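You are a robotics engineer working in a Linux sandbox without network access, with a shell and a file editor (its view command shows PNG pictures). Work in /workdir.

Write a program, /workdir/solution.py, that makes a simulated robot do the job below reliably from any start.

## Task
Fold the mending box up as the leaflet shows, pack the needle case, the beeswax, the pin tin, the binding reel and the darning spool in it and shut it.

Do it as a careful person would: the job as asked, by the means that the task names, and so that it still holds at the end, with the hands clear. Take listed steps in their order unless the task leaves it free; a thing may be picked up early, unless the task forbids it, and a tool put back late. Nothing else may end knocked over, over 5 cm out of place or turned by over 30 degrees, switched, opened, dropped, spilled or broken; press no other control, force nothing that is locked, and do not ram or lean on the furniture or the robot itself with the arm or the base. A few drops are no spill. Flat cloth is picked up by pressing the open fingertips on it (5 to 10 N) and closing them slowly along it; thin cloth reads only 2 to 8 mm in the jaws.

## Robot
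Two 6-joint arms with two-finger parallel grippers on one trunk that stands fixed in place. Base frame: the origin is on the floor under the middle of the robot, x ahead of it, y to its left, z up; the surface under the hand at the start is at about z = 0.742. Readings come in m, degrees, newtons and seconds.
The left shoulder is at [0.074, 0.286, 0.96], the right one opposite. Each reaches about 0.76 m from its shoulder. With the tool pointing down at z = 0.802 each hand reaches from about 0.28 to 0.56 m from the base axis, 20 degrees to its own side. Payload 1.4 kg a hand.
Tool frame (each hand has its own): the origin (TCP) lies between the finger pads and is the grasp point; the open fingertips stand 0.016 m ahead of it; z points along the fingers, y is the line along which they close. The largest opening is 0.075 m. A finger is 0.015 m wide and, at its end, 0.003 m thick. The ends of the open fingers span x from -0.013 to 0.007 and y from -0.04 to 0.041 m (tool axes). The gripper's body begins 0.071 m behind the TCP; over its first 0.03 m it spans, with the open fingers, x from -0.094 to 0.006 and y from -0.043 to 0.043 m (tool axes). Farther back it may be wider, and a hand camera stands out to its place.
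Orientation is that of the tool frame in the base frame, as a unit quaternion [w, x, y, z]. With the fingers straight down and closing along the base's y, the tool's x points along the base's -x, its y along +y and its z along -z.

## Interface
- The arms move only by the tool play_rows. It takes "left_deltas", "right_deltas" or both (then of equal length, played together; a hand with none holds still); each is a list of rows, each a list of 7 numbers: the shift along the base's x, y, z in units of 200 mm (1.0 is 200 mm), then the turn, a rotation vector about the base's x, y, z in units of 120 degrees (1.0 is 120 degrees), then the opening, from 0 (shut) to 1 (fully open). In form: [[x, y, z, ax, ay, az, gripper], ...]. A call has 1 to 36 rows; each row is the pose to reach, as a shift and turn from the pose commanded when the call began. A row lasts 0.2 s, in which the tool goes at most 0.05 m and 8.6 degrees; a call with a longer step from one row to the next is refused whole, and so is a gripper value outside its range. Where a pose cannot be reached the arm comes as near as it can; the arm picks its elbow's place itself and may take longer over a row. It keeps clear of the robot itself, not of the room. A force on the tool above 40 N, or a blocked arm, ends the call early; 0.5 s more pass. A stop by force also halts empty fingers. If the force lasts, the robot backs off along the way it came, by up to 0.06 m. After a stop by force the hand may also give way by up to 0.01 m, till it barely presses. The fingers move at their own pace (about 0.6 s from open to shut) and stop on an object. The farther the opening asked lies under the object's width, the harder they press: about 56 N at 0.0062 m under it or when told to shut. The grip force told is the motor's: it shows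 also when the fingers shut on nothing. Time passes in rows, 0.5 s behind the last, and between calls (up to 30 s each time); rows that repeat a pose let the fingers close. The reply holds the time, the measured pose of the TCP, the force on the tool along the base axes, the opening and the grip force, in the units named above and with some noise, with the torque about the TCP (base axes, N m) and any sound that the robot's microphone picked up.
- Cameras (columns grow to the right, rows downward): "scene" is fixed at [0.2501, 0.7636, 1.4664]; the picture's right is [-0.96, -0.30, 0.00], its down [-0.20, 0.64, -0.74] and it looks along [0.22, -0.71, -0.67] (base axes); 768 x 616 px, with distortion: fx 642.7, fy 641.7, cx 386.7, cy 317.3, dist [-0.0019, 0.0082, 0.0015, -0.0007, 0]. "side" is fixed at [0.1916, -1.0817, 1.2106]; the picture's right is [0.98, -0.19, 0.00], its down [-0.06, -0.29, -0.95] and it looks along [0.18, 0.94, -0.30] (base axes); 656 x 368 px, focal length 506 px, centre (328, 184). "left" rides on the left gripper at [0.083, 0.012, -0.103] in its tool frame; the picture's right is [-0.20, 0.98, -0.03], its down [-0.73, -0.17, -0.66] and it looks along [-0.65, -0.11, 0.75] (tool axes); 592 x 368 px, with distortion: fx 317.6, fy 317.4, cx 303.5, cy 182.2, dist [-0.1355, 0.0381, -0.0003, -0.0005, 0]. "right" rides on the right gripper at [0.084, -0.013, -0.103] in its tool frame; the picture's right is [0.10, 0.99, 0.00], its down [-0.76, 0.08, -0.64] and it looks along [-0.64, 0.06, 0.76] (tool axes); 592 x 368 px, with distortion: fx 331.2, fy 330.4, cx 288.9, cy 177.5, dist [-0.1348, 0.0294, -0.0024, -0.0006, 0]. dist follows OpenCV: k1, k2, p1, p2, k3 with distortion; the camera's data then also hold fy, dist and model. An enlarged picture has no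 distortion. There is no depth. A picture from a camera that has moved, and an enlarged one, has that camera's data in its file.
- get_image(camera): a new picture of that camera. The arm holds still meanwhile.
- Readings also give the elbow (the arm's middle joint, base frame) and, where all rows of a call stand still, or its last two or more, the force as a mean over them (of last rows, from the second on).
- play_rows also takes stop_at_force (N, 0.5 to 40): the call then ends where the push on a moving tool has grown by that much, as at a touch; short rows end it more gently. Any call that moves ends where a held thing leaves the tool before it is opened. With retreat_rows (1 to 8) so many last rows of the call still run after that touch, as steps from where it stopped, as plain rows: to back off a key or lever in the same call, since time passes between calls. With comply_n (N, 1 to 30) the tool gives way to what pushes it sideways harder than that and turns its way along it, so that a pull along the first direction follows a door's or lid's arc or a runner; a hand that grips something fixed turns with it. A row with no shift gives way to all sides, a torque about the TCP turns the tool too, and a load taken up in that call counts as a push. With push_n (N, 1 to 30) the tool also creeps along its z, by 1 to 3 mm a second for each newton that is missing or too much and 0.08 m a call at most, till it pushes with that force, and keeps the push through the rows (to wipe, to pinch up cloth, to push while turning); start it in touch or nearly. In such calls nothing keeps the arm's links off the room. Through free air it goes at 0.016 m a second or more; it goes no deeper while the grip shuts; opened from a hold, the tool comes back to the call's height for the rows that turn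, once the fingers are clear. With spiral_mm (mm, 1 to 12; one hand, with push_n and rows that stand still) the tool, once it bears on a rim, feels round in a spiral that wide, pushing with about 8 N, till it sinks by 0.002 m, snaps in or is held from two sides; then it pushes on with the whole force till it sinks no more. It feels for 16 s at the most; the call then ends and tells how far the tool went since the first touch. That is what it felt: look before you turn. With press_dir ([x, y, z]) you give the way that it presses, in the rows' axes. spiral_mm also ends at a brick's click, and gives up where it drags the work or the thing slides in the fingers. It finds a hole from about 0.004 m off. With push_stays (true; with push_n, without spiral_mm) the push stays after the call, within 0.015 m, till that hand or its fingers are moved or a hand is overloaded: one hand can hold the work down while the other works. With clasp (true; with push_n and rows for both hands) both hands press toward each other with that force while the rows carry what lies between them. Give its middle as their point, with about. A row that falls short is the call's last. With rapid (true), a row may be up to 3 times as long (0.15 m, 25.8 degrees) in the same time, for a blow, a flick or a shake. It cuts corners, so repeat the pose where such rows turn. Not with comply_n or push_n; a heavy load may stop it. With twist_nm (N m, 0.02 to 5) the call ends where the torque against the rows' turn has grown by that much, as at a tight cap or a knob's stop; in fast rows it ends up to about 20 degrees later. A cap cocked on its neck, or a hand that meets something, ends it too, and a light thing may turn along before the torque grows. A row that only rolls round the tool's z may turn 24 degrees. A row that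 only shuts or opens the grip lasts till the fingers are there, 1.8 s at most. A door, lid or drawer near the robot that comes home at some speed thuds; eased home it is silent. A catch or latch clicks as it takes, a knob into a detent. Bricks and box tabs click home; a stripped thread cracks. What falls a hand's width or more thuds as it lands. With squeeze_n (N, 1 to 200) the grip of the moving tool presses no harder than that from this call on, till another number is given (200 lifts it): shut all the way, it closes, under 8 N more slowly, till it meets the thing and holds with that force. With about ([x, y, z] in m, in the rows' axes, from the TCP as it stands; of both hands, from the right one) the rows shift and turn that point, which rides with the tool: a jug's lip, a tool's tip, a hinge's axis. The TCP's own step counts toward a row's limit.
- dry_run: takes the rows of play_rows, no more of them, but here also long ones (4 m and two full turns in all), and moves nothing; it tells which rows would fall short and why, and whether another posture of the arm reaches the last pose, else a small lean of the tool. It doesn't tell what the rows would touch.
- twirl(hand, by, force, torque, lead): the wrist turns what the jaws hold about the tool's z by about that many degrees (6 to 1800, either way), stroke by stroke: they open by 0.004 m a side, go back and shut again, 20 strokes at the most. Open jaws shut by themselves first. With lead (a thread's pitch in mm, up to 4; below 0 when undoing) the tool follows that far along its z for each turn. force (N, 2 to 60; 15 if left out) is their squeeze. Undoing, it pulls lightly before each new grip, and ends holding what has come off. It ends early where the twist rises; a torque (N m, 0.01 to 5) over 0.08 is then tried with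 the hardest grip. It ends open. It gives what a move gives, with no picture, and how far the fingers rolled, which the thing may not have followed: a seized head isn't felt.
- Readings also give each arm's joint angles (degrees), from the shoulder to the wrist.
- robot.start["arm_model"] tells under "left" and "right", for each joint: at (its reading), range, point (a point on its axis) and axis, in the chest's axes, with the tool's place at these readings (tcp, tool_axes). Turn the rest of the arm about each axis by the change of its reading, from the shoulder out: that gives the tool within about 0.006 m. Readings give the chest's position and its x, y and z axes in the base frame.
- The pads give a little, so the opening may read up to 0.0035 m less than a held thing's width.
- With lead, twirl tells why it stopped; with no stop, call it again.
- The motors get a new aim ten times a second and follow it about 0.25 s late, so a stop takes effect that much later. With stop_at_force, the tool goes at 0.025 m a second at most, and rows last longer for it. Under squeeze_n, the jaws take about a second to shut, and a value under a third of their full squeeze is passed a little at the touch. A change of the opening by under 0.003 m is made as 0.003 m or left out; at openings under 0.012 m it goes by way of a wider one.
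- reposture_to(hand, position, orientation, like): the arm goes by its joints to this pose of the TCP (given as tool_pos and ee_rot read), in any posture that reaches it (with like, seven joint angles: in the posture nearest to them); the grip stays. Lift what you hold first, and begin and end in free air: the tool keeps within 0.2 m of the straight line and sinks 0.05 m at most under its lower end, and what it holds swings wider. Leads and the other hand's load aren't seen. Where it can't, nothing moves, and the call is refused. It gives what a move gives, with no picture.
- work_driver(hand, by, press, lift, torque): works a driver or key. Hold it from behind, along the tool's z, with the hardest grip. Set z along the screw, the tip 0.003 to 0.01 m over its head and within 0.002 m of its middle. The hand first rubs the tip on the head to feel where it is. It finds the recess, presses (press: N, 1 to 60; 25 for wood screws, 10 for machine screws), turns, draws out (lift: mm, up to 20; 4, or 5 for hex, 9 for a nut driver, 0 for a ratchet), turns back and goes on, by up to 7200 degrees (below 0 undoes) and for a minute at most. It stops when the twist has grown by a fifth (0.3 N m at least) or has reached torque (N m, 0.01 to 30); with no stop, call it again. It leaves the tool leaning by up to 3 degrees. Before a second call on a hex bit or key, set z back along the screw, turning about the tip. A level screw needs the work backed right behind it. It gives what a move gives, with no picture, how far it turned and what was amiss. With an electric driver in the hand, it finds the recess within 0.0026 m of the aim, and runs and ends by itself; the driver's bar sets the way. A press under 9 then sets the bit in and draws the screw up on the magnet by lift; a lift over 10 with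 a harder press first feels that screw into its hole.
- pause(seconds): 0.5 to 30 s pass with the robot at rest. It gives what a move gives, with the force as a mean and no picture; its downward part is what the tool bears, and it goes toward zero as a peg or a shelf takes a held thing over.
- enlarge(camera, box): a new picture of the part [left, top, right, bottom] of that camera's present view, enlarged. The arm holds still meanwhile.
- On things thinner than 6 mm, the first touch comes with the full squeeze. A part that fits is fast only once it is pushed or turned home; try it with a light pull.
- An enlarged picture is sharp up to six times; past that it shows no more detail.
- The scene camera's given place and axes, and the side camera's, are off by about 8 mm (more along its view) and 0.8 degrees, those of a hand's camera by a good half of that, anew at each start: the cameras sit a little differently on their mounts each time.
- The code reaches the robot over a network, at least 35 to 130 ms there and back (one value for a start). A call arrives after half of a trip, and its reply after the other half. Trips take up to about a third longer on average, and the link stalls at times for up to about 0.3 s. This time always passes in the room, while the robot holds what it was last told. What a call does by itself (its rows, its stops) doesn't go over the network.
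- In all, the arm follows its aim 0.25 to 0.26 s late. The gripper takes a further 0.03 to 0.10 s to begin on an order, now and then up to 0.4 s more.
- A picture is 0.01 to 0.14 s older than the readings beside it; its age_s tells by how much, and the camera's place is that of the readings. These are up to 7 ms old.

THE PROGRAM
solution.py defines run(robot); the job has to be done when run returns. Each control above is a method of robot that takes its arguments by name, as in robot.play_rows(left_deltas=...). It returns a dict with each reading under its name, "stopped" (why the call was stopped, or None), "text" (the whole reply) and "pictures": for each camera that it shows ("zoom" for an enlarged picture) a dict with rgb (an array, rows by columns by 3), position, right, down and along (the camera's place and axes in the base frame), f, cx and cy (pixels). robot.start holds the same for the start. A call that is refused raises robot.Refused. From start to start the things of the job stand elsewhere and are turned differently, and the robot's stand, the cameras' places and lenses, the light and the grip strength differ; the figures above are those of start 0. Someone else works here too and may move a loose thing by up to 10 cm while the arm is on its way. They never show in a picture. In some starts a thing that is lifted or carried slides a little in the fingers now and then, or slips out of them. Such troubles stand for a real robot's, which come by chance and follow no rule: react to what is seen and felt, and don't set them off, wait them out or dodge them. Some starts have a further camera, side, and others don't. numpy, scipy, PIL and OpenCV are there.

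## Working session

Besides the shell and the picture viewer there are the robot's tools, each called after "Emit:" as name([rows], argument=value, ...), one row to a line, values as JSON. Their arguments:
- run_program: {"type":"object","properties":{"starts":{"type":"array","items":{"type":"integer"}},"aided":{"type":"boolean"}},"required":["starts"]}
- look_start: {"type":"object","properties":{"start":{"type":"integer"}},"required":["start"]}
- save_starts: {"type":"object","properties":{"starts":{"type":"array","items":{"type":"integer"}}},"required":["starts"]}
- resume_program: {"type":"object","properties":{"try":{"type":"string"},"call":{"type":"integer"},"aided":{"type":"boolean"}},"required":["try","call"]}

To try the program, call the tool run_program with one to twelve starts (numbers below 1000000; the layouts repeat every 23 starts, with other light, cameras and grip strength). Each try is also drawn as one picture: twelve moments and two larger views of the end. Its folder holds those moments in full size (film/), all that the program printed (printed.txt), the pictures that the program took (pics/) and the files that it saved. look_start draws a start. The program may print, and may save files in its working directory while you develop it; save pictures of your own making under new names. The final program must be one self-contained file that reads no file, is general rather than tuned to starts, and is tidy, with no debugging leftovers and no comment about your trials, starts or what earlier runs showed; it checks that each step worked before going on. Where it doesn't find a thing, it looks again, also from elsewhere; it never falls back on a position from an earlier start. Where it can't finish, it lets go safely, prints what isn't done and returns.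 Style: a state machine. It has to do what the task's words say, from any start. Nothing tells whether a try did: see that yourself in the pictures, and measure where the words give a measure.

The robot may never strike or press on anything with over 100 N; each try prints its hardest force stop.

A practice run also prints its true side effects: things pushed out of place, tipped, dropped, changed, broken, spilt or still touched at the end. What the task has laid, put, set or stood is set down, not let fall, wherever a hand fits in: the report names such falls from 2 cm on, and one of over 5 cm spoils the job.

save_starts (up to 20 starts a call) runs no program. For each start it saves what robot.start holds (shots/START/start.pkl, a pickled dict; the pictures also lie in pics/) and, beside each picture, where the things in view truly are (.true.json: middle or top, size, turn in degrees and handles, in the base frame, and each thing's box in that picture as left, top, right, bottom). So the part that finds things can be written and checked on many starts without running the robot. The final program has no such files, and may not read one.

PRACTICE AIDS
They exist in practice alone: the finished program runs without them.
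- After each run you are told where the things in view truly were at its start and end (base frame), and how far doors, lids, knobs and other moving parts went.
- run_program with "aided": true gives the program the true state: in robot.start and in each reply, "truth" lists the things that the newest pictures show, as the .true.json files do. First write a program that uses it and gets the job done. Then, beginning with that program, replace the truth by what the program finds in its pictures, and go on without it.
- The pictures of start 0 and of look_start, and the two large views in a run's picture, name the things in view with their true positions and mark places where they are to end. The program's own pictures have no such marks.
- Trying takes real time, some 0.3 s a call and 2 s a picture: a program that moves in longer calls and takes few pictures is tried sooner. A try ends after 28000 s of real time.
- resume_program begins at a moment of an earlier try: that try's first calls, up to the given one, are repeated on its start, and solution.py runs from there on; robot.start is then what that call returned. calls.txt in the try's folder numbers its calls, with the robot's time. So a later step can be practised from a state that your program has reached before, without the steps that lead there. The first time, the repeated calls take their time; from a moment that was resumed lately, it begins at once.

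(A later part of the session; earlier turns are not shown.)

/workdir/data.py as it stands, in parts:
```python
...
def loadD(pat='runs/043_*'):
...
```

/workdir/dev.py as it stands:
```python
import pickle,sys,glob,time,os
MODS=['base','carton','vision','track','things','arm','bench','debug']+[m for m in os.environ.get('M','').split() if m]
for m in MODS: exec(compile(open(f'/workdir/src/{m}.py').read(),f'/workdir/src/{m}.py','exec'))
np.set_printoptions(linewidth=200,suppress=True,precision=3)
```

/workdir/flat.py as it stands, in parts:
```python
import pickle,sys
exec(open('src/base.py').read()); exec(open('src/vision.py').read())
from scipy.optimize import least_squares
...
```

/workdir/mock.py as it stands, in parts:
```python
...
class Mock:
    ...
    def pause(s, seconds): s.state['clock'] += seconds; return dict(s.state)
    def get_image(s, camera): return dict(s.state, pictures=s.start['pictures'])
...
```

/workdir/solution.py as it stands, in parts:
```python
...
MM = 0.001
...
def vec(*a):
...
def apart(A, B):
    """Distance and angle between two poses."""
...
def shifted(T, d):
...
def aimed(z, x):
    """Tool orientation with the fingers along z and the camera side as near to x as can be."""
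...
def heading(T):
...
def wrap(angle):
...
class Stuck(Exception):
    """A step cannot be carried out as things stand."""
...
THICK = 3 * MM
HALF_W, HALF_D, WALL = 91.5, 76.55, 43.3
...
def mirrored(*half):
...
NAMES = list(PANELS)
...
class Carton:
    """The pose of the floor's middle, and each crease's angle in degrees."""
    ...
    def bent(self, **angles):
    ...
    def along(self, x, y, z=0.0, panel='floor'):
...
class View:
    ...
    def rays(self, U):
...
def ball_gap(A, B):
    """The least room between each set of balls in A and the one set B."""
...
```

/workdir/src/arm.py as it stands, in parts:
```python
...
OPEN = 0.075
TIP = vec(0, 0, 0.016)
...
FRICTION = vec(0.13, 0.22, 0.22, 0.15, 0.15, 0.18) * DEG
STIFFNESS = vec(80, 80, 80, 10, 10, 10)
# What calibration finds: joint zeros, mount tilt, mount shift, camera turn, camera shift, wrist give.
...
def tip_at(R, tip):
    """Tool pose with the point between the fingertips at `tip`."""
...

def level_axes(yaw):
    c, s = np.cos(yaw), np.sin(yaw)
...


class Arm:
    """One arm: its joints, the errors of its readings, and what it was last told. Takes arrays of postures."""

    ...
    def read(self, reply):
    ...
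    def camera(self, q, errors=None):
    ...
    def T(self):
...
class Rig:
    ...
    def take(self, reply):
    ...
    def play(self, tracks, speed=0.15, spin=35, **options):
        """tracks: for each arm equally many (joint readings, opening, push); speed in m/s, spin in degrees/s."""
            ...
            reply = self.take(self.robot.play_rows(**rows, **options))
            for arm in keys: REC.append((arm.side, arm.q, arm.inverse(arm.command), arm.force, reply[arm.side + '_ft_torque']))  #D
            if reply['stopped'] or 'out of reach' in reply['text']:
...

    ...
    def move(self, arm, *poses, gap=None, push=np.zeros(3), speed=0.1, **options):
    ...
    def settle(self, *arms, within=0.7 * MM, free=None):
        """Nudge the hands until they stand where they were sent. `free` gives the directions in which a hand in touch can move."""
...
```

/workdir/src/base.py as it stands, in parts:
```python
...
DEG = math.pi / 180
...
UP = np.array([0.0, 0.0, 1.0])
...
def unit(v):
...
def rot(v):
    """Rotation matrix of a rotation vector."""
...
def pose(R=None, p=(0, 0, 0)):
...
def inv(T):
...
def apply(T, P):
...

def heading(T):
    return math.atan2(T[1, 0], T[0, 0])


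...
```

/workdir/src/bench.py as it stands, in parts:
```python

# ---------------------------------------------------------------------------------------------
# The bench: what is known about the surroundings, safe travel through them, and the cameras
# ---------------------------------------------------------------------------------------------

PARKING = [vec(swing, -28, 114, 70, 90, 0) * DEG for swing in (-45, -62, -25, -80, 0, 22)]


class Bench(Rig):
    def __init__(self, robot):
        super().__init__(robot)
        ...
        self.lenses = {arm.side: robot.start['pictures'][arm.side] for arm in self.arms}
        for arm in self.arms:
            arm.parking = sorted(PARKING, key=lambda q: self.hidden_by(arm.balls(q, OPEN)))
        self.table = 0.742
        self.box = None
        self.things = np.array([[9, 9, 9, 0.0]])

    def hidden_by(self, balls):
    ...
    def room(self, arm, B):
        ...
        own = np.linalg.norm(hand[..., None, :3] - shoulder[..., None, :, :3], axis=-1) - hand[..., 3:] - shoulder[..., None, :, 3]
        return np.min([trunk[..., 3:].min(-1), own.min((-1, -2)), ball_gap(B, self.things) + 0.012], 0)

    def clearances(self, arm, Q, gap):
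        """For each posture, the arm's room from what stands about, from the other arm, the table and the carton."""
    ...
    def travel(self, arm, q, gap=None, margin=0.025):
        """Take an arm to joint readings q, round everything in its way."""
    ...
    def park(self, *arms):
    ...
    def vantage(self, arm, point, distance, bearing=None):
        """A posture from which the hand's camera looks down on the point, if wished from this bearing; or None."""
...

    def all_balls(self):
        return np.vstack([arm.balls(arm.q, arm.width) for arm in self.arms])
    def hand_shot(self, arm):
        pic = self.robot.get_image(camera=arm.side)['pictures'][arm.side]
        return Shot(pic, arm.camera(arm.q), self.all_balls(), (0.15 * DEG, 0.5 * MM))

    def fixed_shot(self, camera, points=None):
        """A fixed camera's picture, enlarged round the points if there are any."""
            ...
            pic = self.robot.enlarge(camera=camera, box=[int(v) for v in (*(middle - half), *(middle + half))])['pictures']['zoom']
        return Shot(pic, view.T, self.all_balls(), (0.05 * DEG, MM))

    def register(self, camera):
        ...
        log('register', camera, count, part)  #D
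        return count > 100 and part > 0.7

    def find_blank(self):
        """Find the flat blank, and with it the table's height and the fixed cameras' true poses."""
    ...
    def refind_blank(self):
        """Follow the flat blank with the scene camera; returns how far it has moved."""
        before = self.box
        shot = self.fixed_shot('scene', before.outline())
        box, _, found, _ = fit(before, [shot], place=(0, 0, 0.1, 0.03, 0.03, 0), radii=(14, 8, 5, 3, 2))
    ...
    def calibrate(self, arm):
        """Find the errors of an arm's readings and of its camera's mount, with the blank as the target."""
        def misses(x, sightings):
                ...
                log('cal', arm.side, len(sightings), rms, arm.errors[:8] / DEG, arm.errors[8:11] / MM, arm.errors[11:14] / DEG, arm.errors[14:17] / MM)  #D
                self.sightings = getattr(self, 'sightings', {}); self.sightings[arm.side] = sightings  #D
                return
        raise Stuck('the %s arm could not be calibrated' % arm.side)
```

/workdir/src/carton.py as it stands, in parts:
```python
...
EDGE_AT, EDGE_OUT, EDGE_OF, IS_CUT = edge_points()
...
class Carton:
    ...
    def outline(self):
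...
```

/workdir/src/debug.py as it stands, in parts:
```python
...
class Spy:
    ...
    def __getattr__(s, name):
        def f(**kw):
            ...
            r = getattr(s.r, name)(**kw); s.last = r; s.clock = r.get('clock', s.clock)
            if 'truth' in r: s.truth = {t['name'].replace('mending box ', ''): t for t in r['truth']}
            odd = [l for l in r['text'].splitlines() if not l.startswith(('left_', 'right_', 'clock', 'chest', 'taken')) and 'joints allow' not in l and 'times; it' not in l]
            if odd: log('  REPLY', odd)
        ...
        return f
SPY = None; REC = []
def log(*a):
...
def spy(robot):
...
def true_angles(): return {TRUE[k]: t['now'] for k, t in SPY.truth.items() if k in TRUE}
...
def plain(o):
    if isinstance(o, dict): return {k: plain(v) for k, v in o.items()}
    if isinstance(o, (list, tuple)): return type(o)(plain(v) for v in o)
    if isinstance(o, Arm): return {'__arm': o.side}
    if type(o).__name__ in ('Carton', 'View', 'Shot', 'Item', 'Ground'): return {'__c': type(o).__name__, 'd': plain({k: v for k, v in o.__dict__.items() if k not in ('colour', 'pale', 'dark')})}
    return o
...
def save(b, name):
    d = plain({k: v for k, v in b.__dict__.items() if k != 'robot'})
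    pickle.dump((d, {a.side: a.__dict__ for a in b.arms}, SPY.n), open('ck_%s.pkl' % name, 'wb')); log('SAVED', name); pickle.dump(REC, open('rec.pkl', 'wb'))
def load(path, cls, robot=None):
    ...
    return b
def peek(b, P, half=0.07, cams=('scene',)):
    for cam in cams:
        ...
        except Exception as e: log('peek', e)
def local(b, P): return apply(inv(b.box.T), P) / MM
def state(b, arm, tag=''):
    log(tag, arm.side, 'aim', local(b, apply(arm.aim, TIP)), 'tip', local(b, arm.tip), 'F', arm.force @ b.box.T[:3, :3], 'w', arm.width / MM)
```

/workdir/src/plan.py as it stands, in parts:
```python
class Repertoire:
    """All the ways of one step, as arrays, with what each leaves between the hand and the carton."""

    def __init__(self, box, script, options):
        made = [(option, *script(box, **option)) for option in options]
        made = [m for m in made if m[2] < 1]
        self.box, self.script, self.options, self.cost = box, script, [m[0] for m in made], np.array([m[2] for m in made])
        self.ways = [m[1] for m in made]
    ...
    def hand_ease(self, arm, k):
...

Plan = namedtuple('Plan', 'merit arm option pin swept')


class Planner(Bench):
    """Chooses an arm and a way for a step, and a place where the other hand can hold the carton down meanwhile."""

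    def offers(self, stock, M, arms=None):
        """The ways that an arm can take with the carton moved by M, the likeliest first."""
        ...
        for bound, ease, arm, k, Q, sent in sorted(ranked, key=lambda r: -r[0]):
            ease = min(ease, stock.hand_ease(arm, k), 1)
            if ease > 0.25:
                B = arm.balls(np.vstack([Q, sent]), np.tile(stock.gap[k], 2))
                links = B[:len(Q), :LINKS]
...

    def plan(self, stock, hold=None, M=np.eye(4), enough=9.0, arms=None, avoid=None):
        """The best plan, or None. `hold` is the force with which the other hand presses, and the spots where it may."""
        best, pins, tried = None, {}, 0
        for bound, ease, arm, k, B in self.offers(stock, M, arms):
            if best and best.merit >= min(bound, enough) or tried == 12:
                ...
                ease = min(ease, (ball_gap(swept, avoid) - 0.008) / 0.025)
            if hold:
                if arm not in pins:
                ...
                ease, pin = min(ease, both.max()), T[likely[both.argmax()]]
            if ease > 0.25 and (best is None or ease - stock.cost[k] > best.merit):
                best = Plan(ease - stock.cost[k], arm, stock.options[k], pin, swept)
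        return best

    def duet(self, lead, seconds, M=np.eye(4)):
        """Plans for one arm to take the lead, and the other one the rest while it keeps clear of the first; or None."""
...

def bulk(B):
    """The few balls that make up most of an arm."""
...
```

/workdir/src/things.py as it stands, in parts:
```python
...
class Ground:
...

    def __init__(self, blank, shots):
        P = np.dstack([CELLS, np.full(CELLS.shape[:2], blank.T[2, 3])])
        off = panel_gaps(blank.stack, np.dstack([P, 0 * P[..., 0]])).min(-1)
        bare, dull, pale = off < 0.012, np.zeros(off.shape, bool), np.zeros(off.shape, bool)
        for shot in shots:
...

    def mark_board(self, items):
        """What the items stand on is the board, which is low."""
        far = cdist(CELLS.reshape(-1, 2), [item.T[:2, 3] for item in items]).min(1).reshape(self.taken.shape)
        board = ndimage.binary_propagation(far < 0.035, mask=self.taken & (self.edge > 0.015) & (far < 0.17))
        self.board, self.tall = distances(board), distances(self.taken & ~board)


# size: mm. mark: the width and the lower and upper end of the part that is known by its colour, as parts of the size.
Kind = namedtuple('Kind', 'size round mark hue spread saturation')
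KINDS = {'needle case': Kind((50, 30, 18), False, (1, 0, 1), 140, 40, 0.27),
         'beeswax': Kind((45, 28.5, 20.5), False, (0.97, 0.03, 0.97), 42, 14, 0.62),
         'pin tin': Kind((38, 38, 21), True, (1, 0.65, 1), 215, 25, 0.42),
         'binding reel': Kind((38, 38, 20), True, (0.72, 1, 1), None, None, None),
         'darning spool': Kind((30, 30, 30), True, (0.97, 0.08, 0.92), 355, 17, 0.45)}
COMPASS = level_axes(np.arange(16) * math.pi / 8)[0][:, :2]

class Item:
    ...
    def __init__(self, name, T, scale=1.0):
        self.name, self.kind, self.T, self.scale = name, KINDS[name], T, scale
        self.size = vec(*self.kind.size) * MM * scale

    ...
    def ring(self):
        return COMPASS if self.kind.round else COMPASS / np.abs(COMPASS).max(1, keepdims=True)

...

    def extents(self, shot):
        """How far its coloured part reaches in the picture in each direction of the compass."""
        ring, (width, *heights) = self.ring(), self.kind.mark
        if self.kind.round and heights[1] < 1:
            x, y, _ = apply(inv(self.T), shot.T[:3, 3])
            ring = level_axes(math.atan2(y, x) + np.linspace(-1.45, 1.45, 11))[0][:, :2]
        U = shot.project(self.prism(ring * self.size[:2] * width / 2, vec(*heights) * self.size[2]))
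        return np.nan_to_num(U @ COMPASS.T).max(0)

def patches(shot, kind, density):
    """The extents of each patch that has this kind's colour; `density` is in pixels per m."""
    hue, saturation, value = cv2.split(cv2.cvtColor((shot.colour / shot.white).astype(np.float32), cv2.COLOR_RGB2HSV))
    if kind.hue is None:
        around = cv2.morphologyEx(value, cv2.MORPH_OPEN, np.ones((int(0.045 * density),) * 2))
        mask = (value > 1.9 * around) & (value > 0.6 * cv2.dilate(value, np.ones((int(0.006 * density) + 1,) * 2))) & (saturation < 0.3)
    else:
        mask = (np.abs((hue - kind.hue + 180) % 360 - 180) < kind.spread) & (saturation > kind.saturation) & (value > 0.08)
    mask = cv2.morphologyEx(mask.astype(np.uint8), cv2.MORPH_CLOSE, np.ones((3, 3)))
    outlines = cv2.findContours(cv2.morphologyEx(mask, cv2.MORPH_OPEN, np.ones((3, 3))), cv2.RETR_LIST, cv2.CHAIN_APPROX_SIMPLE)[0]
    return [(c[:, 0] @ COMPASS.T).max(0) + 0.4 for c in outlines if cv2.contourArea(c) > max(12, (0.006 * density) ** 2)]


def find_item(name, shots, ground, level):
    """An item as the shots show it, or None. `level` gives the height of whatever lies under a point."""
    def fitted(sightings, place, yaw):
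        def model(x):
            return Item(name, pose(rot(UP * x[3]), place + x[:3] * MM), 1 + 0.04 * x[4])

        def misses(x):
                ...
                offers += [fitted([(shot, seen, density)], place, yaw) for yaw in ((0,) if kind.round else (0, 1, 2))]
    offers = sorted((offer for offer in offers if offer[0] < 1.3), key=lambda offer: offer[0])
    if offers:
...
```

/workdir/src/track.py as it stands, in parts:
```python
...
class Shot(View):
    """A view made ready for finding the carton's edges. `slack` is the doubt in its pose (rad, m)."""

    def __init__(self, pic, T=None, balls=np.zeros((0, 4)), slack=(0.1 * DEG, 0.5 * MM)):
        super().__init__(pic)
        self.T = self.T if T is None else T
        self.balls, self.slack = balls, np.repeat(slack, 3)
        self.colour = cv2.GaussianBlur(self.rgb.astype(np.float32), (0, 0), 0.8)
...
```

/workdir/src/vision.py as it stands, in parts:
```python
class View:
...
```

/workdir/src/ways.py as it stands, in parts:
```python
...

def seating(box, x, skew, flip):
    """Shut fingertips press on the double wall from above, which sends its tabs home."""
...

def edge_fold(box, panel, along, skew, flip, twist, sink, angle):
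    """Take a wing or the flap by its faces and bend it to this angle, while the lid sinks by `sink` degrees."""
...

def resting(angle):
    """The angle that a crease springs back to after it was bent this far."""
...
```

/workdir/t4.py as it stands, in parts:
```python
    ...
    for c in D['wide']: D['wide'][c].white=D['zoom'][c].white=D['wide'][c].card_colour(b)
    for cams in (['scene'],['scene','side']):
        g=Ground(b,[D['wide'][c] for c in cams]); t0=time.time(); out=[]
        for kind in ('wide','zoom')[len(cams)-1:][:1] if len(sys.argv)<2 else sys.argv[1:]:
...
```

View /workdir/pics/m.png

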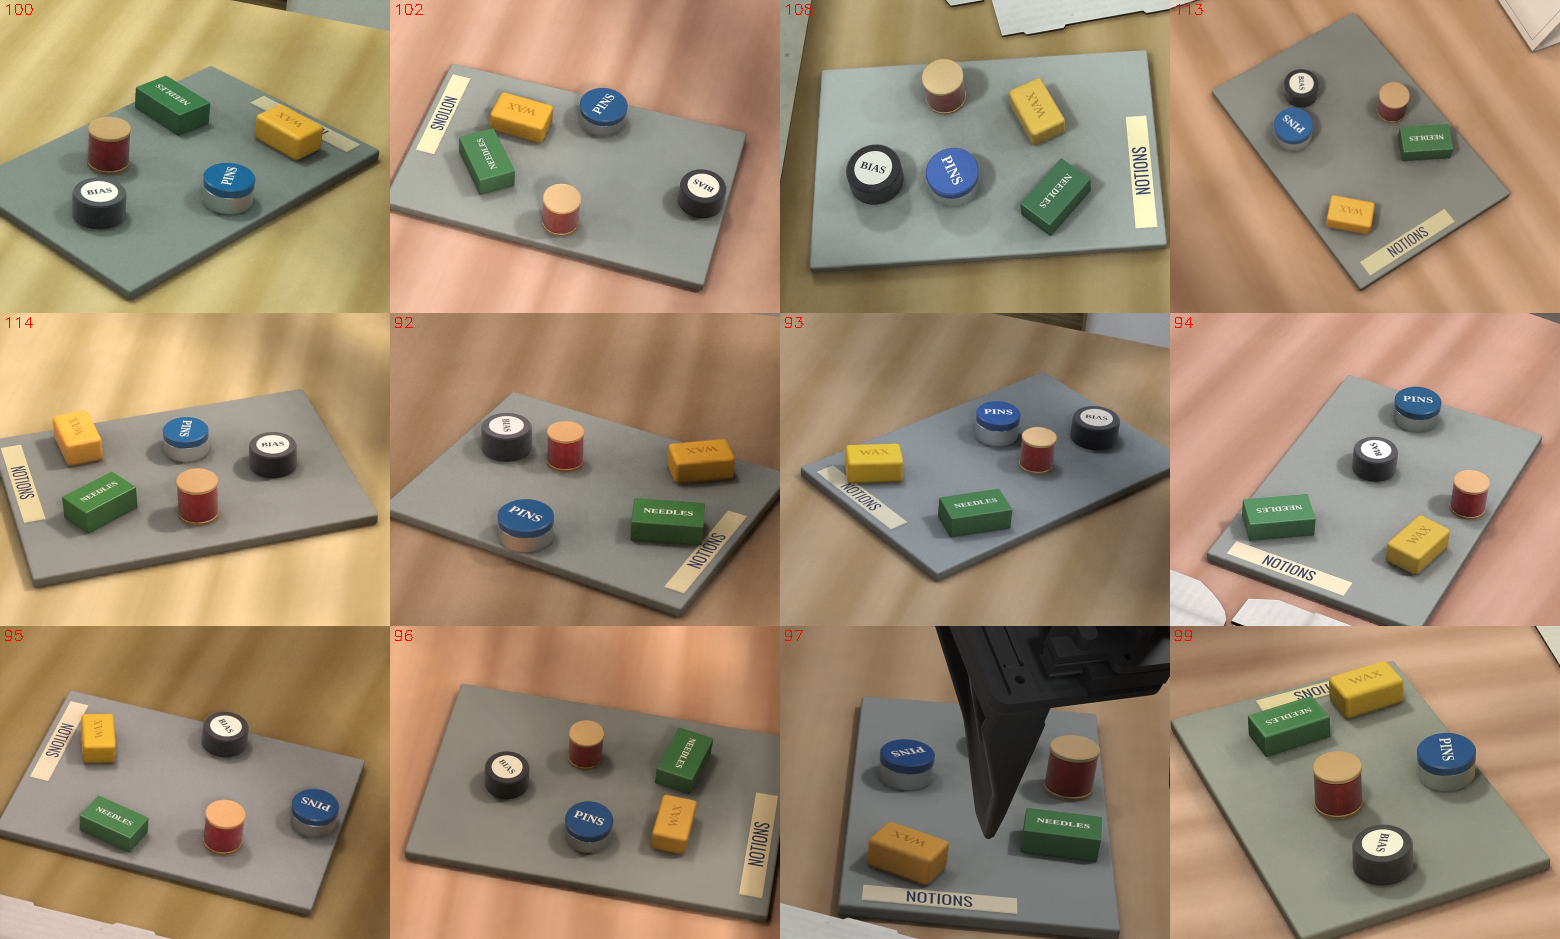

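```bash
cd /workdir && python3 - <<'E'
s=open('src/arm.py').read()
a=s.index('def level_axes'); b=s.index('class Arm')
h=s[a:b]; open('src/arm.py','w').write(s[:a]+s[b:])
s=open('src/base.py').read(); open('src/base.py','w').write(s.replace('def heading',h+'def heading'))
E
python3 t4.py
```

```text
100 1/0.6/0.6 e2 s0.92 | 1/1.0/1.0 e4 s0.94 | 1/0.7/0.7 e4 s1.00 | 1/0.2/0.2 e1 s1.00 | -- 0.2s
100 2/0.3/0.3 e1 s0.95 | 2/0.5/0.5 e3 s0.96 | 2/0.5/0.5 e3 s0.98 | 2/0.2/0.2 e1 s0.99 | 1/1.1/1.1 e1 s0.90 0.5s
102 1/0.8/0.8 e4 s0.95 | 1/1.2/1.2 e3 s0.90 | 1/0.4/0.4 e2 s0.93 | 1/0.3/0.3 e2 s1.02 | -- 0.2s
102 2/0.3/0.3 e3 s0.98 | 2/0.5/1.2 e3 s0.92 | 2/0.2/0.5 e3 s0.93 | 1/0.5/0.5 e3 s1.00 | -- 0.4s
108 1/1.3/1.3 e1 s0.96 | -- | 1/0.2/0.3 e2 s0.97 | 1/0.4/0.4 e2 s0.94 | -- 0.2s
108 2/0.7/0.9 e2 s0.97 | -- | 2/0.2/0.3 e2 s0.97 | 2/0.3/0.3 e1 s0.95 | -- 0.3s
113 -- | -- | 1/0.3/0.3 e2 s0.99 | 1/0.4/0.4 e1 s1.04 | -- 0.3s
113 2/0.6/0.6 e2 s0.97 | 1/1.0/1.0 e5 s1.00 | 2/0.2/0.9 e2 s0.97 | 1/0.6/0.6 e2 s1.02 | 1/1.1/1.1 e4 s0.93 0.4s
114 1/1.0/1.0 e5 s0.98 | -- | 1/1.0/1.0 e4 s1.01 | -- | -- 0.2s
114 2/0.5/0.5 e3 s1.00 | 1/1.0/1.0 e14 s0.93 | 2/0.8/0.9 e3 s0.97 | 1/0.4/0.4 e2 s1.01 | 1/0.9/0.9 e6 s0.92 0.5s
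92 1/1.1/1.0 e4 s0.93 | 1/1.1/1.1 e5 s0.92 | 1/0.6/0.6 e3 s0.93 | -- | -- 0.2s
92 2/0.6/0.6 e3 s0.94 | 2/0.5/0.6 e4 s0.94 | 2/0.4/0.9 e4 s0.92 | 2/0.2/0.2 e3 s0.96 | -- 0.4s
93 1/1.1/1.1 e5 s0.93 | 1/1.2/1.2 e3 s0.93 | 1/0.8/0.8 e6 s0.99 | 1/1.1/1.1 e156 s1.00 | -- 0.3s
93 2/0.4/0.6 e2 s0.95 | 2/0.5/0.5 e2 s0.96 | 1/0.6/0.6 e6 s0.99 | 1/0.1/0.1 e2 s0.97 | -- 0.4s
94 1/1.0/1.0 e2 s0.91 | -- | 1/0.8/0.8 e1 s0.96 | 1/0.6/0.6 e390 s1.04 | -- 0.3s
94 2/0.4/0.3 e1 s0.95 | 1/0.9/0.8 e3 s0.93 | 2/0.4/0.5 e1 s0.97 | 1/0.6/0.6 e2 s1.02 | -- 0.5s
95 1/1.3/1.3 e3 s0.94 | -- | 1/0.6/0.6 e3 s0.95 | 1/0.3/0.3 e2 s0.95 | -- 0.2s
95 2/0.7/0.7 e2 s0.96 | 2/0.7/0.6 e3 s0.96 | 2/0.4/0.5 e2 s0.95 | 1/0.1/0.1 e2 s0.95 | 1/0.5/0.5 e2 s0.91 0.5s
96 1/1.1/1.1 e4 s0.93 | -- | 1/1.0/1.0 e2 s0.98 | 1/0.5/0.5 e1 s1.06 | -- 0.2s
96 1/0.5/0.5 e3 s0.97 | 2/1.2/1.0 e1 s0.94 | 2/0.8/0.8 e2 s0.96 | 1/0.7/0.7 e2 s1.04 | -- 0.4s
97 -- | 1/0.9/0.9 e1249 s0.99 | 1/1.1/1.1 e5 s0.97 | -- | -- 0.5s
97 -- | 1/0.7/0.7 e4 s0.97 | 1/0.8/0.8 e5 s0.98 | 1/0.2/0.2 e3 s0.96 | 1/1.1/1.1 e3 s0.87 0.6s
99 -- | -- | 1/0.6/0.6 e1 s0.95 | 1/0.3/0.3 e3 s0.99 | -- 0.2s
99 2/0.7/0.7 e1 s0.97 | 2/0.6/1.0 e1 s0.94 | 2/0.4/0.5 e1 s0.94 | 1/0.3/0.3 e2 s0.98 | 1/1.0/1.0 e4 s0.91 0.5s
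```

```bash
cd /workdir && cat > t5.py <<'E'
from data import *
DD=loadD()
for n,D in DD.items():
    b=D['box']; t=D['truth']['mending box']; off=b.T@inv(pose(rot(UP*t['yaw']*DEG),t['centre'])); out=[]
    for c in ('scene','side'):
        s=D['zoom'][c]; s.white=D['wide'][c].card_colour(b); H=cv2.cvtColor((s.colour/s.white).astype(np.float32),cv2.COLOR_RGB2HSV)
        def at(k,up,side):
            t=D['truth'][k]; p=apply(off,t['centre']); d=unit((s.T[:3,3]-p)*(1,1,0)); return '%3d %2d %2d'%tuple(sample(H,s.project(p+UP*up*t['size'][2]/2+d*side*t['size'][1]/2)[None])[0]*(1,99,99))
        tb=np.median(sample(H,s.project(np.dstack([CELLS,0*CELLS[...,0]+b.T[2,3]])[(lambda g:(g.edge>.02)&(g.tall>.02))(Ground(b,[setattr(D['wide'][c],'white',s.white) or D['wide'][c]]))&s.inside(s.project(np.dstack([CELLS,0*CELLS[...,0]+b.T[2,3]])))])),0)
        out+=[at('darning spool',0,1),at('beeswax',1,.6),'%3d %2d %2d'%tuple(tb*(1,99,99))]
    print(n,' | '.join(out))
E
python3 t5.py
```

```text
100 358 66 37 |  38 72 116 |  39 39 101 | 357 69 29 |  39 72 95 |  38 37 82
102   5 54 51 |  40 69 99 |  20 31 83 |   7 69 46 |  43 73 90 |  29 36 76
108   6 43 43 |  41 60 103 |  37 38 79 |   8 67 34 |  39 57 95 |  35 38 70
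113   0 43 38 |  42 60 103 |  27 34 83 |   4 71 25 |  41 66 100 |  30 42 80
114   1 64 45 |  39 67 105 |  43 30 98 |   1 72 42 |  38 66 106 |  38 33 88
92 280 65 47 |  38 75 78 |  29 34 64 |   0 69 29 |  41 70 80 |  33 28 66
93   6 66 42 |  47 72 111 |  32 35 76 |   4 66 38 |  44 68 104 |  27 32 74
94 357 62 36 |  45 59 101 |  17 29 95 | 358 68 35 |  45 69 86 |  24 34 92
95 359 60 48 |  43 75 100 |  42 43 71 | 356 70 45 |  41 72 98 |  34 41 71
96   6 65 32 |  36 67 87 |  25 35 98 |   4 80 29 |  33 70 84 |  19 39 88
97   4 63 30 |  35 65 99 |  29 30 84 |   7 64 31 |  37 56 81 |  33 25 68
99   2 63 38 |  45 63 99 |  20 27 83 |   3 67 35 |  47 64 98 |  25 28 85
```

View /workdir/pics/m.png

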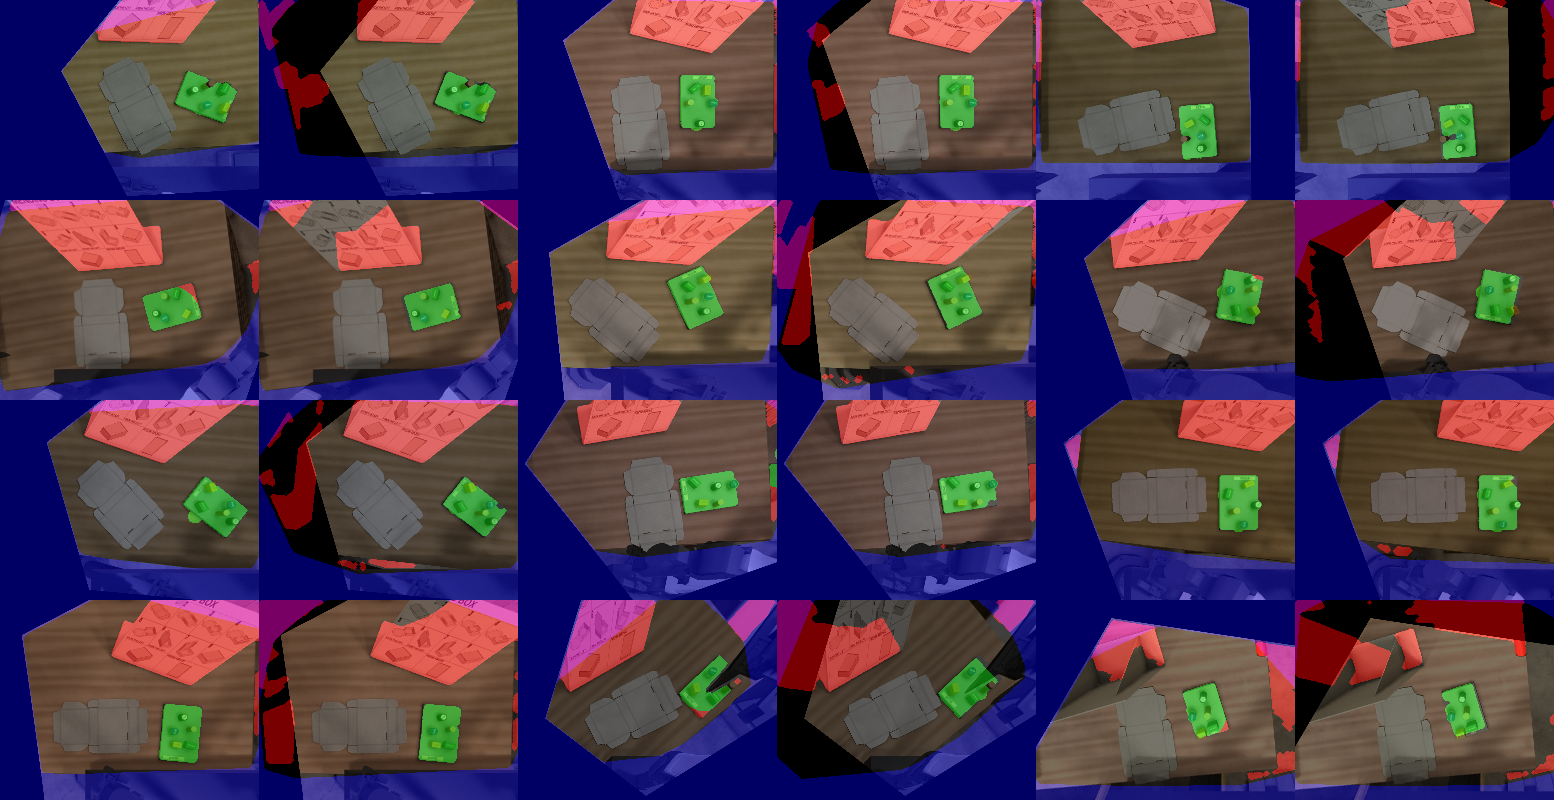

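```bash
cd /workdir && python3 - <<'E'
s=open('src/things.py').read()
a=s.index("        bare, dull, pale ="); b=s.index("    def mark_board")
s=s[:a]+'''        votes, weights = np.zeros((2,) + off.shape)
        for shot in shots:
            steep = (shot.T[2, 3] - P[..., 2]) / np.linalg.norm(shot.T[:3, 3] - P, axis=2)
            shown = shot.shows(P.reshape(-1, 3), shot.T).reshape(off.shape) & (steep > 0.25)
            L = np.log((sample(shot.colour, shot.project(P)) + 5) / (shot.white + 5))
            warmth, beside = L[..., 0] - L[..., 2], shown & (off > 0.015) & (off < 0.05)
            if beside.sum() > 300:
                warmth /= np.percentile(warmth[beside], 60)
                votes += shown * steep ** 3 * ((warmth > 0.5) & (warmth < 2.2))
                weights += shown * steep ** 3
        bare = ndimage.binary_propagation(off < 0.012, mask=ndimage.binary_opening((votes > 0.5 * weights) | (off < 0.012), iterations=3))
        top = cv2.fillConvexPoly(np.zeros(off.shape, np.uint8), cv2.convexHull(cv2.findNonZero(bare.astype(np.uint8))), 1) > 0
        self.edge = distances(~top)
        self.taken = ndimage.binary_opening((weights > 0) & ~bare & ((self.edge > 0.015) | (CELLS[..., 0] > 0.55)), iterations=3)
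        self.board, self.tall = distances(self.taken & False), distances(self.taken)

'''+s[b:]
s=s.replace("(far < 0.17)","(far < 0.2)")
s=s.replace("140, 40, 0.27","140, 42, 0.22").replace("42, 14, 0.62","42, 16, 0.42").replace("215, 25, 0.42","215, 28, 0.32").replace("355, 17, 0.45","355, 21, 0.3")
a=s.index("    if kind.hue is None:"); b=s.index("def find_item")
s=s[:a]+'''    if kind.hue is None:
        around = cv2.morphologyEx(value, cv2.MORPH_OPEN, np.ones((int(0.05 * density),) * 2))
        peak = cv2.dilate(value, np.ones((int(0.008 * density) | 1,) * 2))
        masks = [(2 * value > peak + around) & (peak > 2.3 * around) & (around < 0.42) & (saturation < 0.25)]
    else:
        tinted = (np.abs((hue - kind.hue + 180) % 360 - 180) < kind.spread) & (value > 0.08)
        masks = [tinted & (saturation > kind.saturation + more) for more in (0, 0.1, 0.2)]
    found = []
    for mask in masks:
        mask = cv2.morphologyEx(cv2.morphologyEx(mask.astype(np.uint8), cv2.MORPH_CLOSE, np.ones((3, 3))), cv2.MORPH_OPEN, np.ones((3, 3)))
        outlines = cv2.findContours(mask, cv2.RETR_LIST, cv2.CHAIN_APPROX_SIMPLE)[0]
        found += [(c[:, 0] @ COMPASS.T).max(0) + 0.6 for c in outlines if -cv2.contourArea(c, True) > max(12, (0.008 * density) ** 2)]
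    return found


'''+s[b:]
s=s.replace("offer[0] < 1.3","offer[0] < 1.5").replace("(0.97, 0.08, 0.92)","(0.93, 0.1, 0.9)").replace("(0.97, 0.03, 0.97)","(0.94, 0.05, 0.95)").replace("np.linspace(-1.45, 1.45, 11)","np.linspace(-1.3, 1.3, 11)")
open('src/things.py','w').write(s)
E
sed -i "s/g=Ground(b,\[D\['wide'\]\[c\] for c in cams\])/g=Ground(b,[D['wide']['scene']])/; s/for cams in (\['scene'\],\['scene','side'\])/for cams in (['scene'],)/" t4.py; python3 t4.py zoom
```

```text
100 1/0.2/0.2 e1 s0.96 | 1/0.2/0.2 e3 s0.99 | 1/0.4/0.4 e3 s1.00 | 1/0.8/0.8 e2 s0.97 | 1/0.2/0.2 e2 s0.96 0.7s
102 1/0.2/0.2 e3 s0.99 | 1/0.5/0.5 e3 s0.97 | 1/0.2/0.2 e2 s0.95 | 1/0.5/0.5 e3 s1.00 | 1/0.8/0.8 e2 s0.96 0.3s
108 1/0.6/0.6 e1 s1.00 | 1/0.2/0.2 e1 s0.99 | 1/0.2/0.2 e2 s0.99 | 1/0.3/0.3 e2 s0.94 | -- 0.5s
113 1/0.5/0.5 e3 s0.98 | 1/1.4/1.4 e2 s1.03 | 1/0.2/0.2 e2 s1.00 | 1/0.6/0.6 e1 s1.02 | 1/1.3/1.3 e3 s0.94 0.3s
114 1/0.5/0.5 e4 s1.01 | 1/0.2/0.2 e3 s0.99 | 1/0.6/0.6 e4 s1.01 | -- | 1/0.4/0.4 e1 s0.97 0.3s
92 1/0.5/0.5 e3 s0.96 | 1/0.3/0.3 e3 s0.98 | 1/0.4/0.4 e3 s0.96 | -- | 1/0.8/0.8 e3 s1.02 0.3s
93 1/0.3/0.3 e2 s0.98 | 1/0.7/0.7 e1 s1.00 | 1/0.4/0.4 e5 s1.00 | 1/0.1/0.1 e1 s0.98 | 1/0.9/0.9 e0 s1.02 0.4s
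94 1/0.3/0.3 e1 s0.96 | 1/0.2/0.2 e1 s0.97 | 1/0.3/0.3 e1 s0.99 | -- | 1/0.9/0.9 e2 s1.02 0.4s
95 1/0.6/0.6 e2 s0.98 | 1/0.2/0.2 e3 s1.01 | 1/0.2/0.2 e2 s0.97 | 1/0.1/0.1 e2 s0.95 | 1/0.5/0.5 e2 s0.93 0.4s
96 1/0.4/0.4 e3 s0.97 | 1/0.6/0.6 e2 s1.01 | 1/0.6/0.6 e2 s0.99 | 1/0.7/0.7 e2 s1.05 | 1/1.3/1.3 e1 s0.99 0.5s
97 -- | 1/0.3/0.2 e2 s1.01 | 1/0.6/0.6 e4 s0.99 | -- | 1/0.2/0.2 e3 s0.93 0.3s
99 1/0.7/0.7 e1 s0.99 | 1/0.3/0.3 e1 s1.01 | 1/0.3/0.3 e1 s0.97 | 1/0.3/0.3 e2 s0.98 | 1/0.4/0.4 e2 s0.95 0.3s
```

```bash
cd /workdir && python3 - <<'E'
s=open('src/things.py').read()
a=s.index("# size: mm."); b=s.index("COMPASS =")
s=s[:a]+'''# A mark is a part known by its colour: its width and its two ends as parts of the size, its hues and its least saturation.
Mark = namedtuple('Mark', 'width low high hues saturation')
Kind = namedtuple('Kind', 'size round marks')
LABEL, THREAD = Mark(0.72, 1, 1, None, None), Mark(0.93, 0.1, 0.9, (-26, 16), 0.3)
KINDS = {'needle case': Kind((50, 30, 18), False, [Mark(1, 0, 1, (98, 182), 0.22)]),
         'beeswax': Kind((45, 28.5, 20.5), False, [Mark(0.94, 0.05, 0.95, (26, 58), 0.42)]),
         'pin tin': Kind((38, 38, 21), True, [Mark(0.98, 0.65, 1, (187, 243), 0.32)]),
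         'binding reel': Kind((38, 38, 20), True, [LABEL]),
         'darning spool': Kind((30, 30, 30), True, [Mark(0.98, 0, 1, (-26, 46), 0.22), THREAD])}
'''+s[b:]
s=s.replace('''    def extents(self, shot):
        """How far its coloured part reaches in the picture in each direction of the compass."""
        ring, (width, *heights) = self.ring(), self.kind.mark
        if self.kind.round and heights[1] < 1:''','''    def extents(self, shot, mark):
        """How far the mark reaches in the picture in each direction of the compass."""
        ring = self.ring()
        if mark is THREAD:''').replace("* width / 2, vec(*heights) *","* mark.width / 2, vec(mark.low, mark.high) *")
s=s.replace("def patches(shot, kind,","def patches(shot, mark,").replace("this kind's colour","the mark's colour").replace("if kind.hue is None","if mark is LABEL").replace("(peak > 2.3 * around) & (around < 0.42)","(peak > 2 * around) & (around < 0.55)")
s=s.replace("(np.abs((hue - kind.hue + 180) % 360 - 180) < kind.spread)","((hue - mark.hues[0]) % 360 < np.ptp(mark.hues))").replace("kind.saturation","mark.saturation")
a=s.index("def find_item")
s=s[:a]+'''def find_item(name, shots, level, near=None):
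    """An item as the shots show it, or None. `level` gives the height of whatever lies under a point, or None off the table."""
    def fitted(sightings, place, yaw):
        def model(x):
            return Item(name, pose(rot(UP * x[3]), place + x[:3] * MM), 1 + 0.04 * x[4])

        def misses(x):
            item = model(x)
            off = [(item.extents(shot, mark) - seen) / (density * MM + 0.5) for shot, mark, seen, density in sightings]
            return np.r_[np.concatenate(off), x[2] / 1.5, 2 * x[4], x[3] * 50 * kind.round]

        result = least_squares(misses, vec(0, 0, 0, yaw, 0), method='lm', max_nfev=60)
        return np.sqrt((result.fun ** 2).mean()), model(result.x), sightings

    def agreeing(item):
        return list({s[0]: s for _, other, (s,) in reversed(offers) if apart(item.T, other.T)[0] < 0.015}.values())

    def doubt(offer):
        return offer[0] - 0.5 * len(agreeing(offer[1])) + (near is not None and min(4 * np.linalg.norm(offer[1].T[:3, 3] - near), 1))

    kind, offers = KINDS[name], []
    for shot, mark in itertools.product(shots, kind.marks):
        eye = shot.T[:3, 3]
        drop = eye[2] - shot.table - BOARD - kind.size[2] * MM * (mark.low + mark.high) / 2
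        for seen in patches(shot, mark, shot.f[0] * max(-shot.rays([shot.w / 2, shot.h / 2])[0, 2], 0.3) / drop):
            ray = shot.rays(seen @ COMPASS / 8)[0]
            place = eye + ray * drop / max(-ray[2], 0.05)
            density = shot.f[0] / np.linalg.norm(place - eye)
            if level(place) and 0.5 < 2 * seen.mean() / density / (kind.size[0] * MM) < 2:
                offers += [fitted([(shot, mark, seen, density)], vec(*place[:2], level(place)), yaw) for yaw in ((0,) if kind.round else (0, 1, 2))]
    offers = sorted((offer for offer in offers if offer[0] < 1.5), key=lambda offer: offer[0])
    if offers:
        best = min(offers, key=doubt)[1]
        r = fitted(agreeing(best), best.T[:3, 3], heading(best.T)); r[1].note = '%d/%.1f' % (len(r[2]), r[0]); return r[1]  #D
        return fitted(agreeing(best), best.T[:3, 3], heading(best.T))[1]
'''
s=s.replace("def find_item(name, shots, level, near=None)","def find_item(name, shots, table, level, near=None)").replace("shot.table","table")
s=s.replace("self.name, self.kind, self.T, self.scale = name, KINDS[name], T, scale\n        self.size = vec(*self.kind.size)","self.name, self.round, self.T, self.scale = name, KINDS[name].round, T, scale\n        self.size = vec(*KINDS[name].size)").replace("self.kind.round","self.round")
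open('src/things.py','w').write(s)

# ---- bench: split into bench (travel) and watch (cameras)
s=open('src/bench.py').read()
s=s.replace("safe travel through them, and the cameras","and safe travel through them")
s=s.replace('''        self.box = None
        self.things = np.array([[9, 9, 9, 0.0]])
''','''        self.box = self.ground = None
        self.white, self.items = {}, {}
        self.mind()

    def mind(self, but=None):
        """Keep clear of all items but the named one."""
        self.things = np.vstack([vec(9, 9, 9, 0)] + [item.balls() for name, item in self.items.items() if name != but])
''')
s=s.replace('''        return np.min([trunk[..., 3:].min(-1), own.min((-1, -2)), ball_gap(B, self.things) + 0.012], 0)
''','''        height = B[..., 2] - self.table
        about = np.minimum(np.maximum(lookup(self.ground.tall, B), height - TALL), np.maximum(lookup(self.ground.board, B), height - BOARD) + 0.025) - B[..., 3]
        low = height - B[..., 3] < 0.08
        about[low] = np.minimum(about[low], ball_gap(B[low][:, None], self.things) + 0.014)
        return np.min([trunk[..., 3:].min(-1), own.min((-1, -2)), about.min(-1)], 0)
''')
s=s.replace('''        self.box = self.ground = None
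''','''        self.box, self.ground = None, Ground()
''')
a=s.index("    def all_balls")
w=s[a:]; s=s[:a].rstrip()+'\n'
open('src/bench.py','w').write(s)
w='''

# ---------------------------------------------------------------------------------------------
# Looking: calibration on the flat blank, then keeping track of the carton and the items
# ---------------------------------------------------------------------------------------------


class Watcher(Bench):
'''+w
w=w.replace("(0.15 * DEG, 0.5 * MM))","(0.25 * DEG, MM), self.white.get(arm.side))").replace("(0.05 * DEG, MM))","(0.05 * DEG, MM), self.white.get(camera))")
w=w.replace('''        return count > 100 and part > 0.7
''','''        if count > 100 and part > 0.7:
            self.white[camera] = shot.card_colour(self.box)
        return camera in self.white
''')
w=w.replace("with the scene camera;","with a fixed camera;").replace("self.fixed_shot('scene'","self.fixed_shot(min(self.fixed)")
w=w.replace('''                    return
            for arm in self.arms:''','''                    return self.fixed or self.fail()
            for arm in self.arms:''') if 0 else w
w=w.replace('''with the blank as the target."""''','''with the blank as the target. Gives the shots."""''')
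w=w.replace('''                self.sightings = getattr(self, 'sightings', {}); self.sightings[arm.side] = sightings  #D
                return
''','''                self.white[arm.side] = np.median([shot.card_colour(box) for _, shot, box, _ in sightings], 0)
                for q, shot, box, _ in sightings:
                    shot.T, shot.white = arm.camera(q), shot.card_colour(box)
                return [shot for _, shot, _, _ in sightings]
''')
w+='''
    def view_from(self, point, distance, bearing=None):
        """A list with a hand camera's shot of the point, or an empty one where neither hand can see it."""
        for arm in sorted(self.arms, key=lambda arm: np.linalg.norm(arm.base - point - (0 if bearing is None else 0.2 * level_axes(bearing)[0]))):
            self.park(self.other(arm))
            q = self.vantage(arm, point, distance, bearing)
            if q is not None:
                self.travel(arm, q, OPEN)
                return [self.hand_shot(arm)]
        return []

    def views_of(self, points, margin):
        around = points[:, None] + margin * np.vstack([np.eye(3), -np.eye(3)[:2]])
        return [self.fixed_shot(camera, around.reshape(-1, 3)) for camera in self.fixed]

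    def map_ground(self, shots):
        self.ground = Ground(self.box, shots)
        self.spot_items(KINDS, shots)
        self.ground.mark_board(self.items.values())

    def level(self, point):
        """The height of whatever an item at this point would stand on; None where there can be none."""
        if (np.abs(apply(inv(self.box.T), point)[:2]) < vec(HALF_W, HALF_D) * MM).all():
            return self.table + THICK
        if lookup(self.ground.edge, point) > 0 and min(np.linalg.norm((point - arm.base)[:2]) for arm in self.arms) < 0.75:
            return self.table + BOARD * (lookup(self.ground.taken, point) < 0.008)

    def spot_items(self, names, shots):
        """Look for these items in the shots; returns the names of those that are not there."""
        missing = []
        for name in names:
            known = [self.items[name]] if name in self.items else self.items.values()
            item = find_item(name, shots, self.table, self.level, np.mean([k.T[:3, 3] for k in known], 0) if known else None)
            item = check_item(self, name, item, shots)  #D
            if item:
                self.items[name] = item
            else:
                missing.append(name)
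        self.mind()
        return missing

    def seek_items(self, names):
        """Look for these items from one place after another; returns the names of those that stay unseen."""
        self.park(*self.arms)
        last = np.array([item.T[:3, 3] for name, item in self.items.items() if name in names or len(self.items) < len(KINDS)] or [vec(0.45, -0.1, self.table)])
        names = self.spot_items(names, self.views_of(last, 0.11))
        for point, distance, bearing in ((None, 0.22, None), (None, 0.3, math.pi), (self.box.at(0, 0), 0.28, None), (vec(0.4, 0, self.table), 0.4, None)):
            for name in list(names)[:None if point is None else 1]:
                if name in names:
                    there = self.items[name].T[:3, 3] if name in self.items else last.mean(0)
                    names = self.spot_items(names, self.view_from(there if point is None else point, distance, bearing))
        return names

    def survey(self, *worked):
        """Find the carton with the arms out of the way, looking from more sides while it or a crease just worked is in doubt."""
        self.park(*self.arms)
        guess, extra = self.box, []
        shots = self.views_of(guess.outline(), 0.04)
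        for bearing, reach, turn in ((None, 0.14, 40), (-2.0, 0.14, 40), (2.0, 0.2, 180), (math.pi, 0, 0), (None, 0, 0)):
            result = find_carton(guess, shots + extra, 0.032, 12, worked)
            if share(result.found)[1] < 0.7 and reach:
                wide = self.views_of(guess.outline(), reach) + extra
                moved = search_place(guess, wide, reach, turn)
                if np.dot(apart(moved.T, result.box.T), (1, 0.1)) > 0.01 and credit(moved, wide).sum() > credit(guess.placed(result.box.T), wide).sum():
                    guess, shots = moved, self.views_of(moved.outline(), 0.04)
                    result = find_carton(guess, shots + extra, 0.012, 4, worked)
            count, part = share(result.found)
            unsure = [name for name in NAMES[1:] if in_doubt(result, name, name in worked)]
            check_box(self, result, shots + extra, guess, worked, unsure)  #D
            if count > 120 and part > 0.7 and result.doubt['floor'] < 1.5 and not unsure or len(extra) == 4:
                break
            extra += self.view_from(result.box.outline()[EDGE_OF == NAMES.index(unsure[0])].mean(0) if unsure else result.box.at(0, 40), 0.28, bearing)
        if count < 80 or part < 0.5:
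            raise Stuck('the box is not to be made out')
        self.box = result.box
        mend_box(self)  #D

    def glance(self, *arms):
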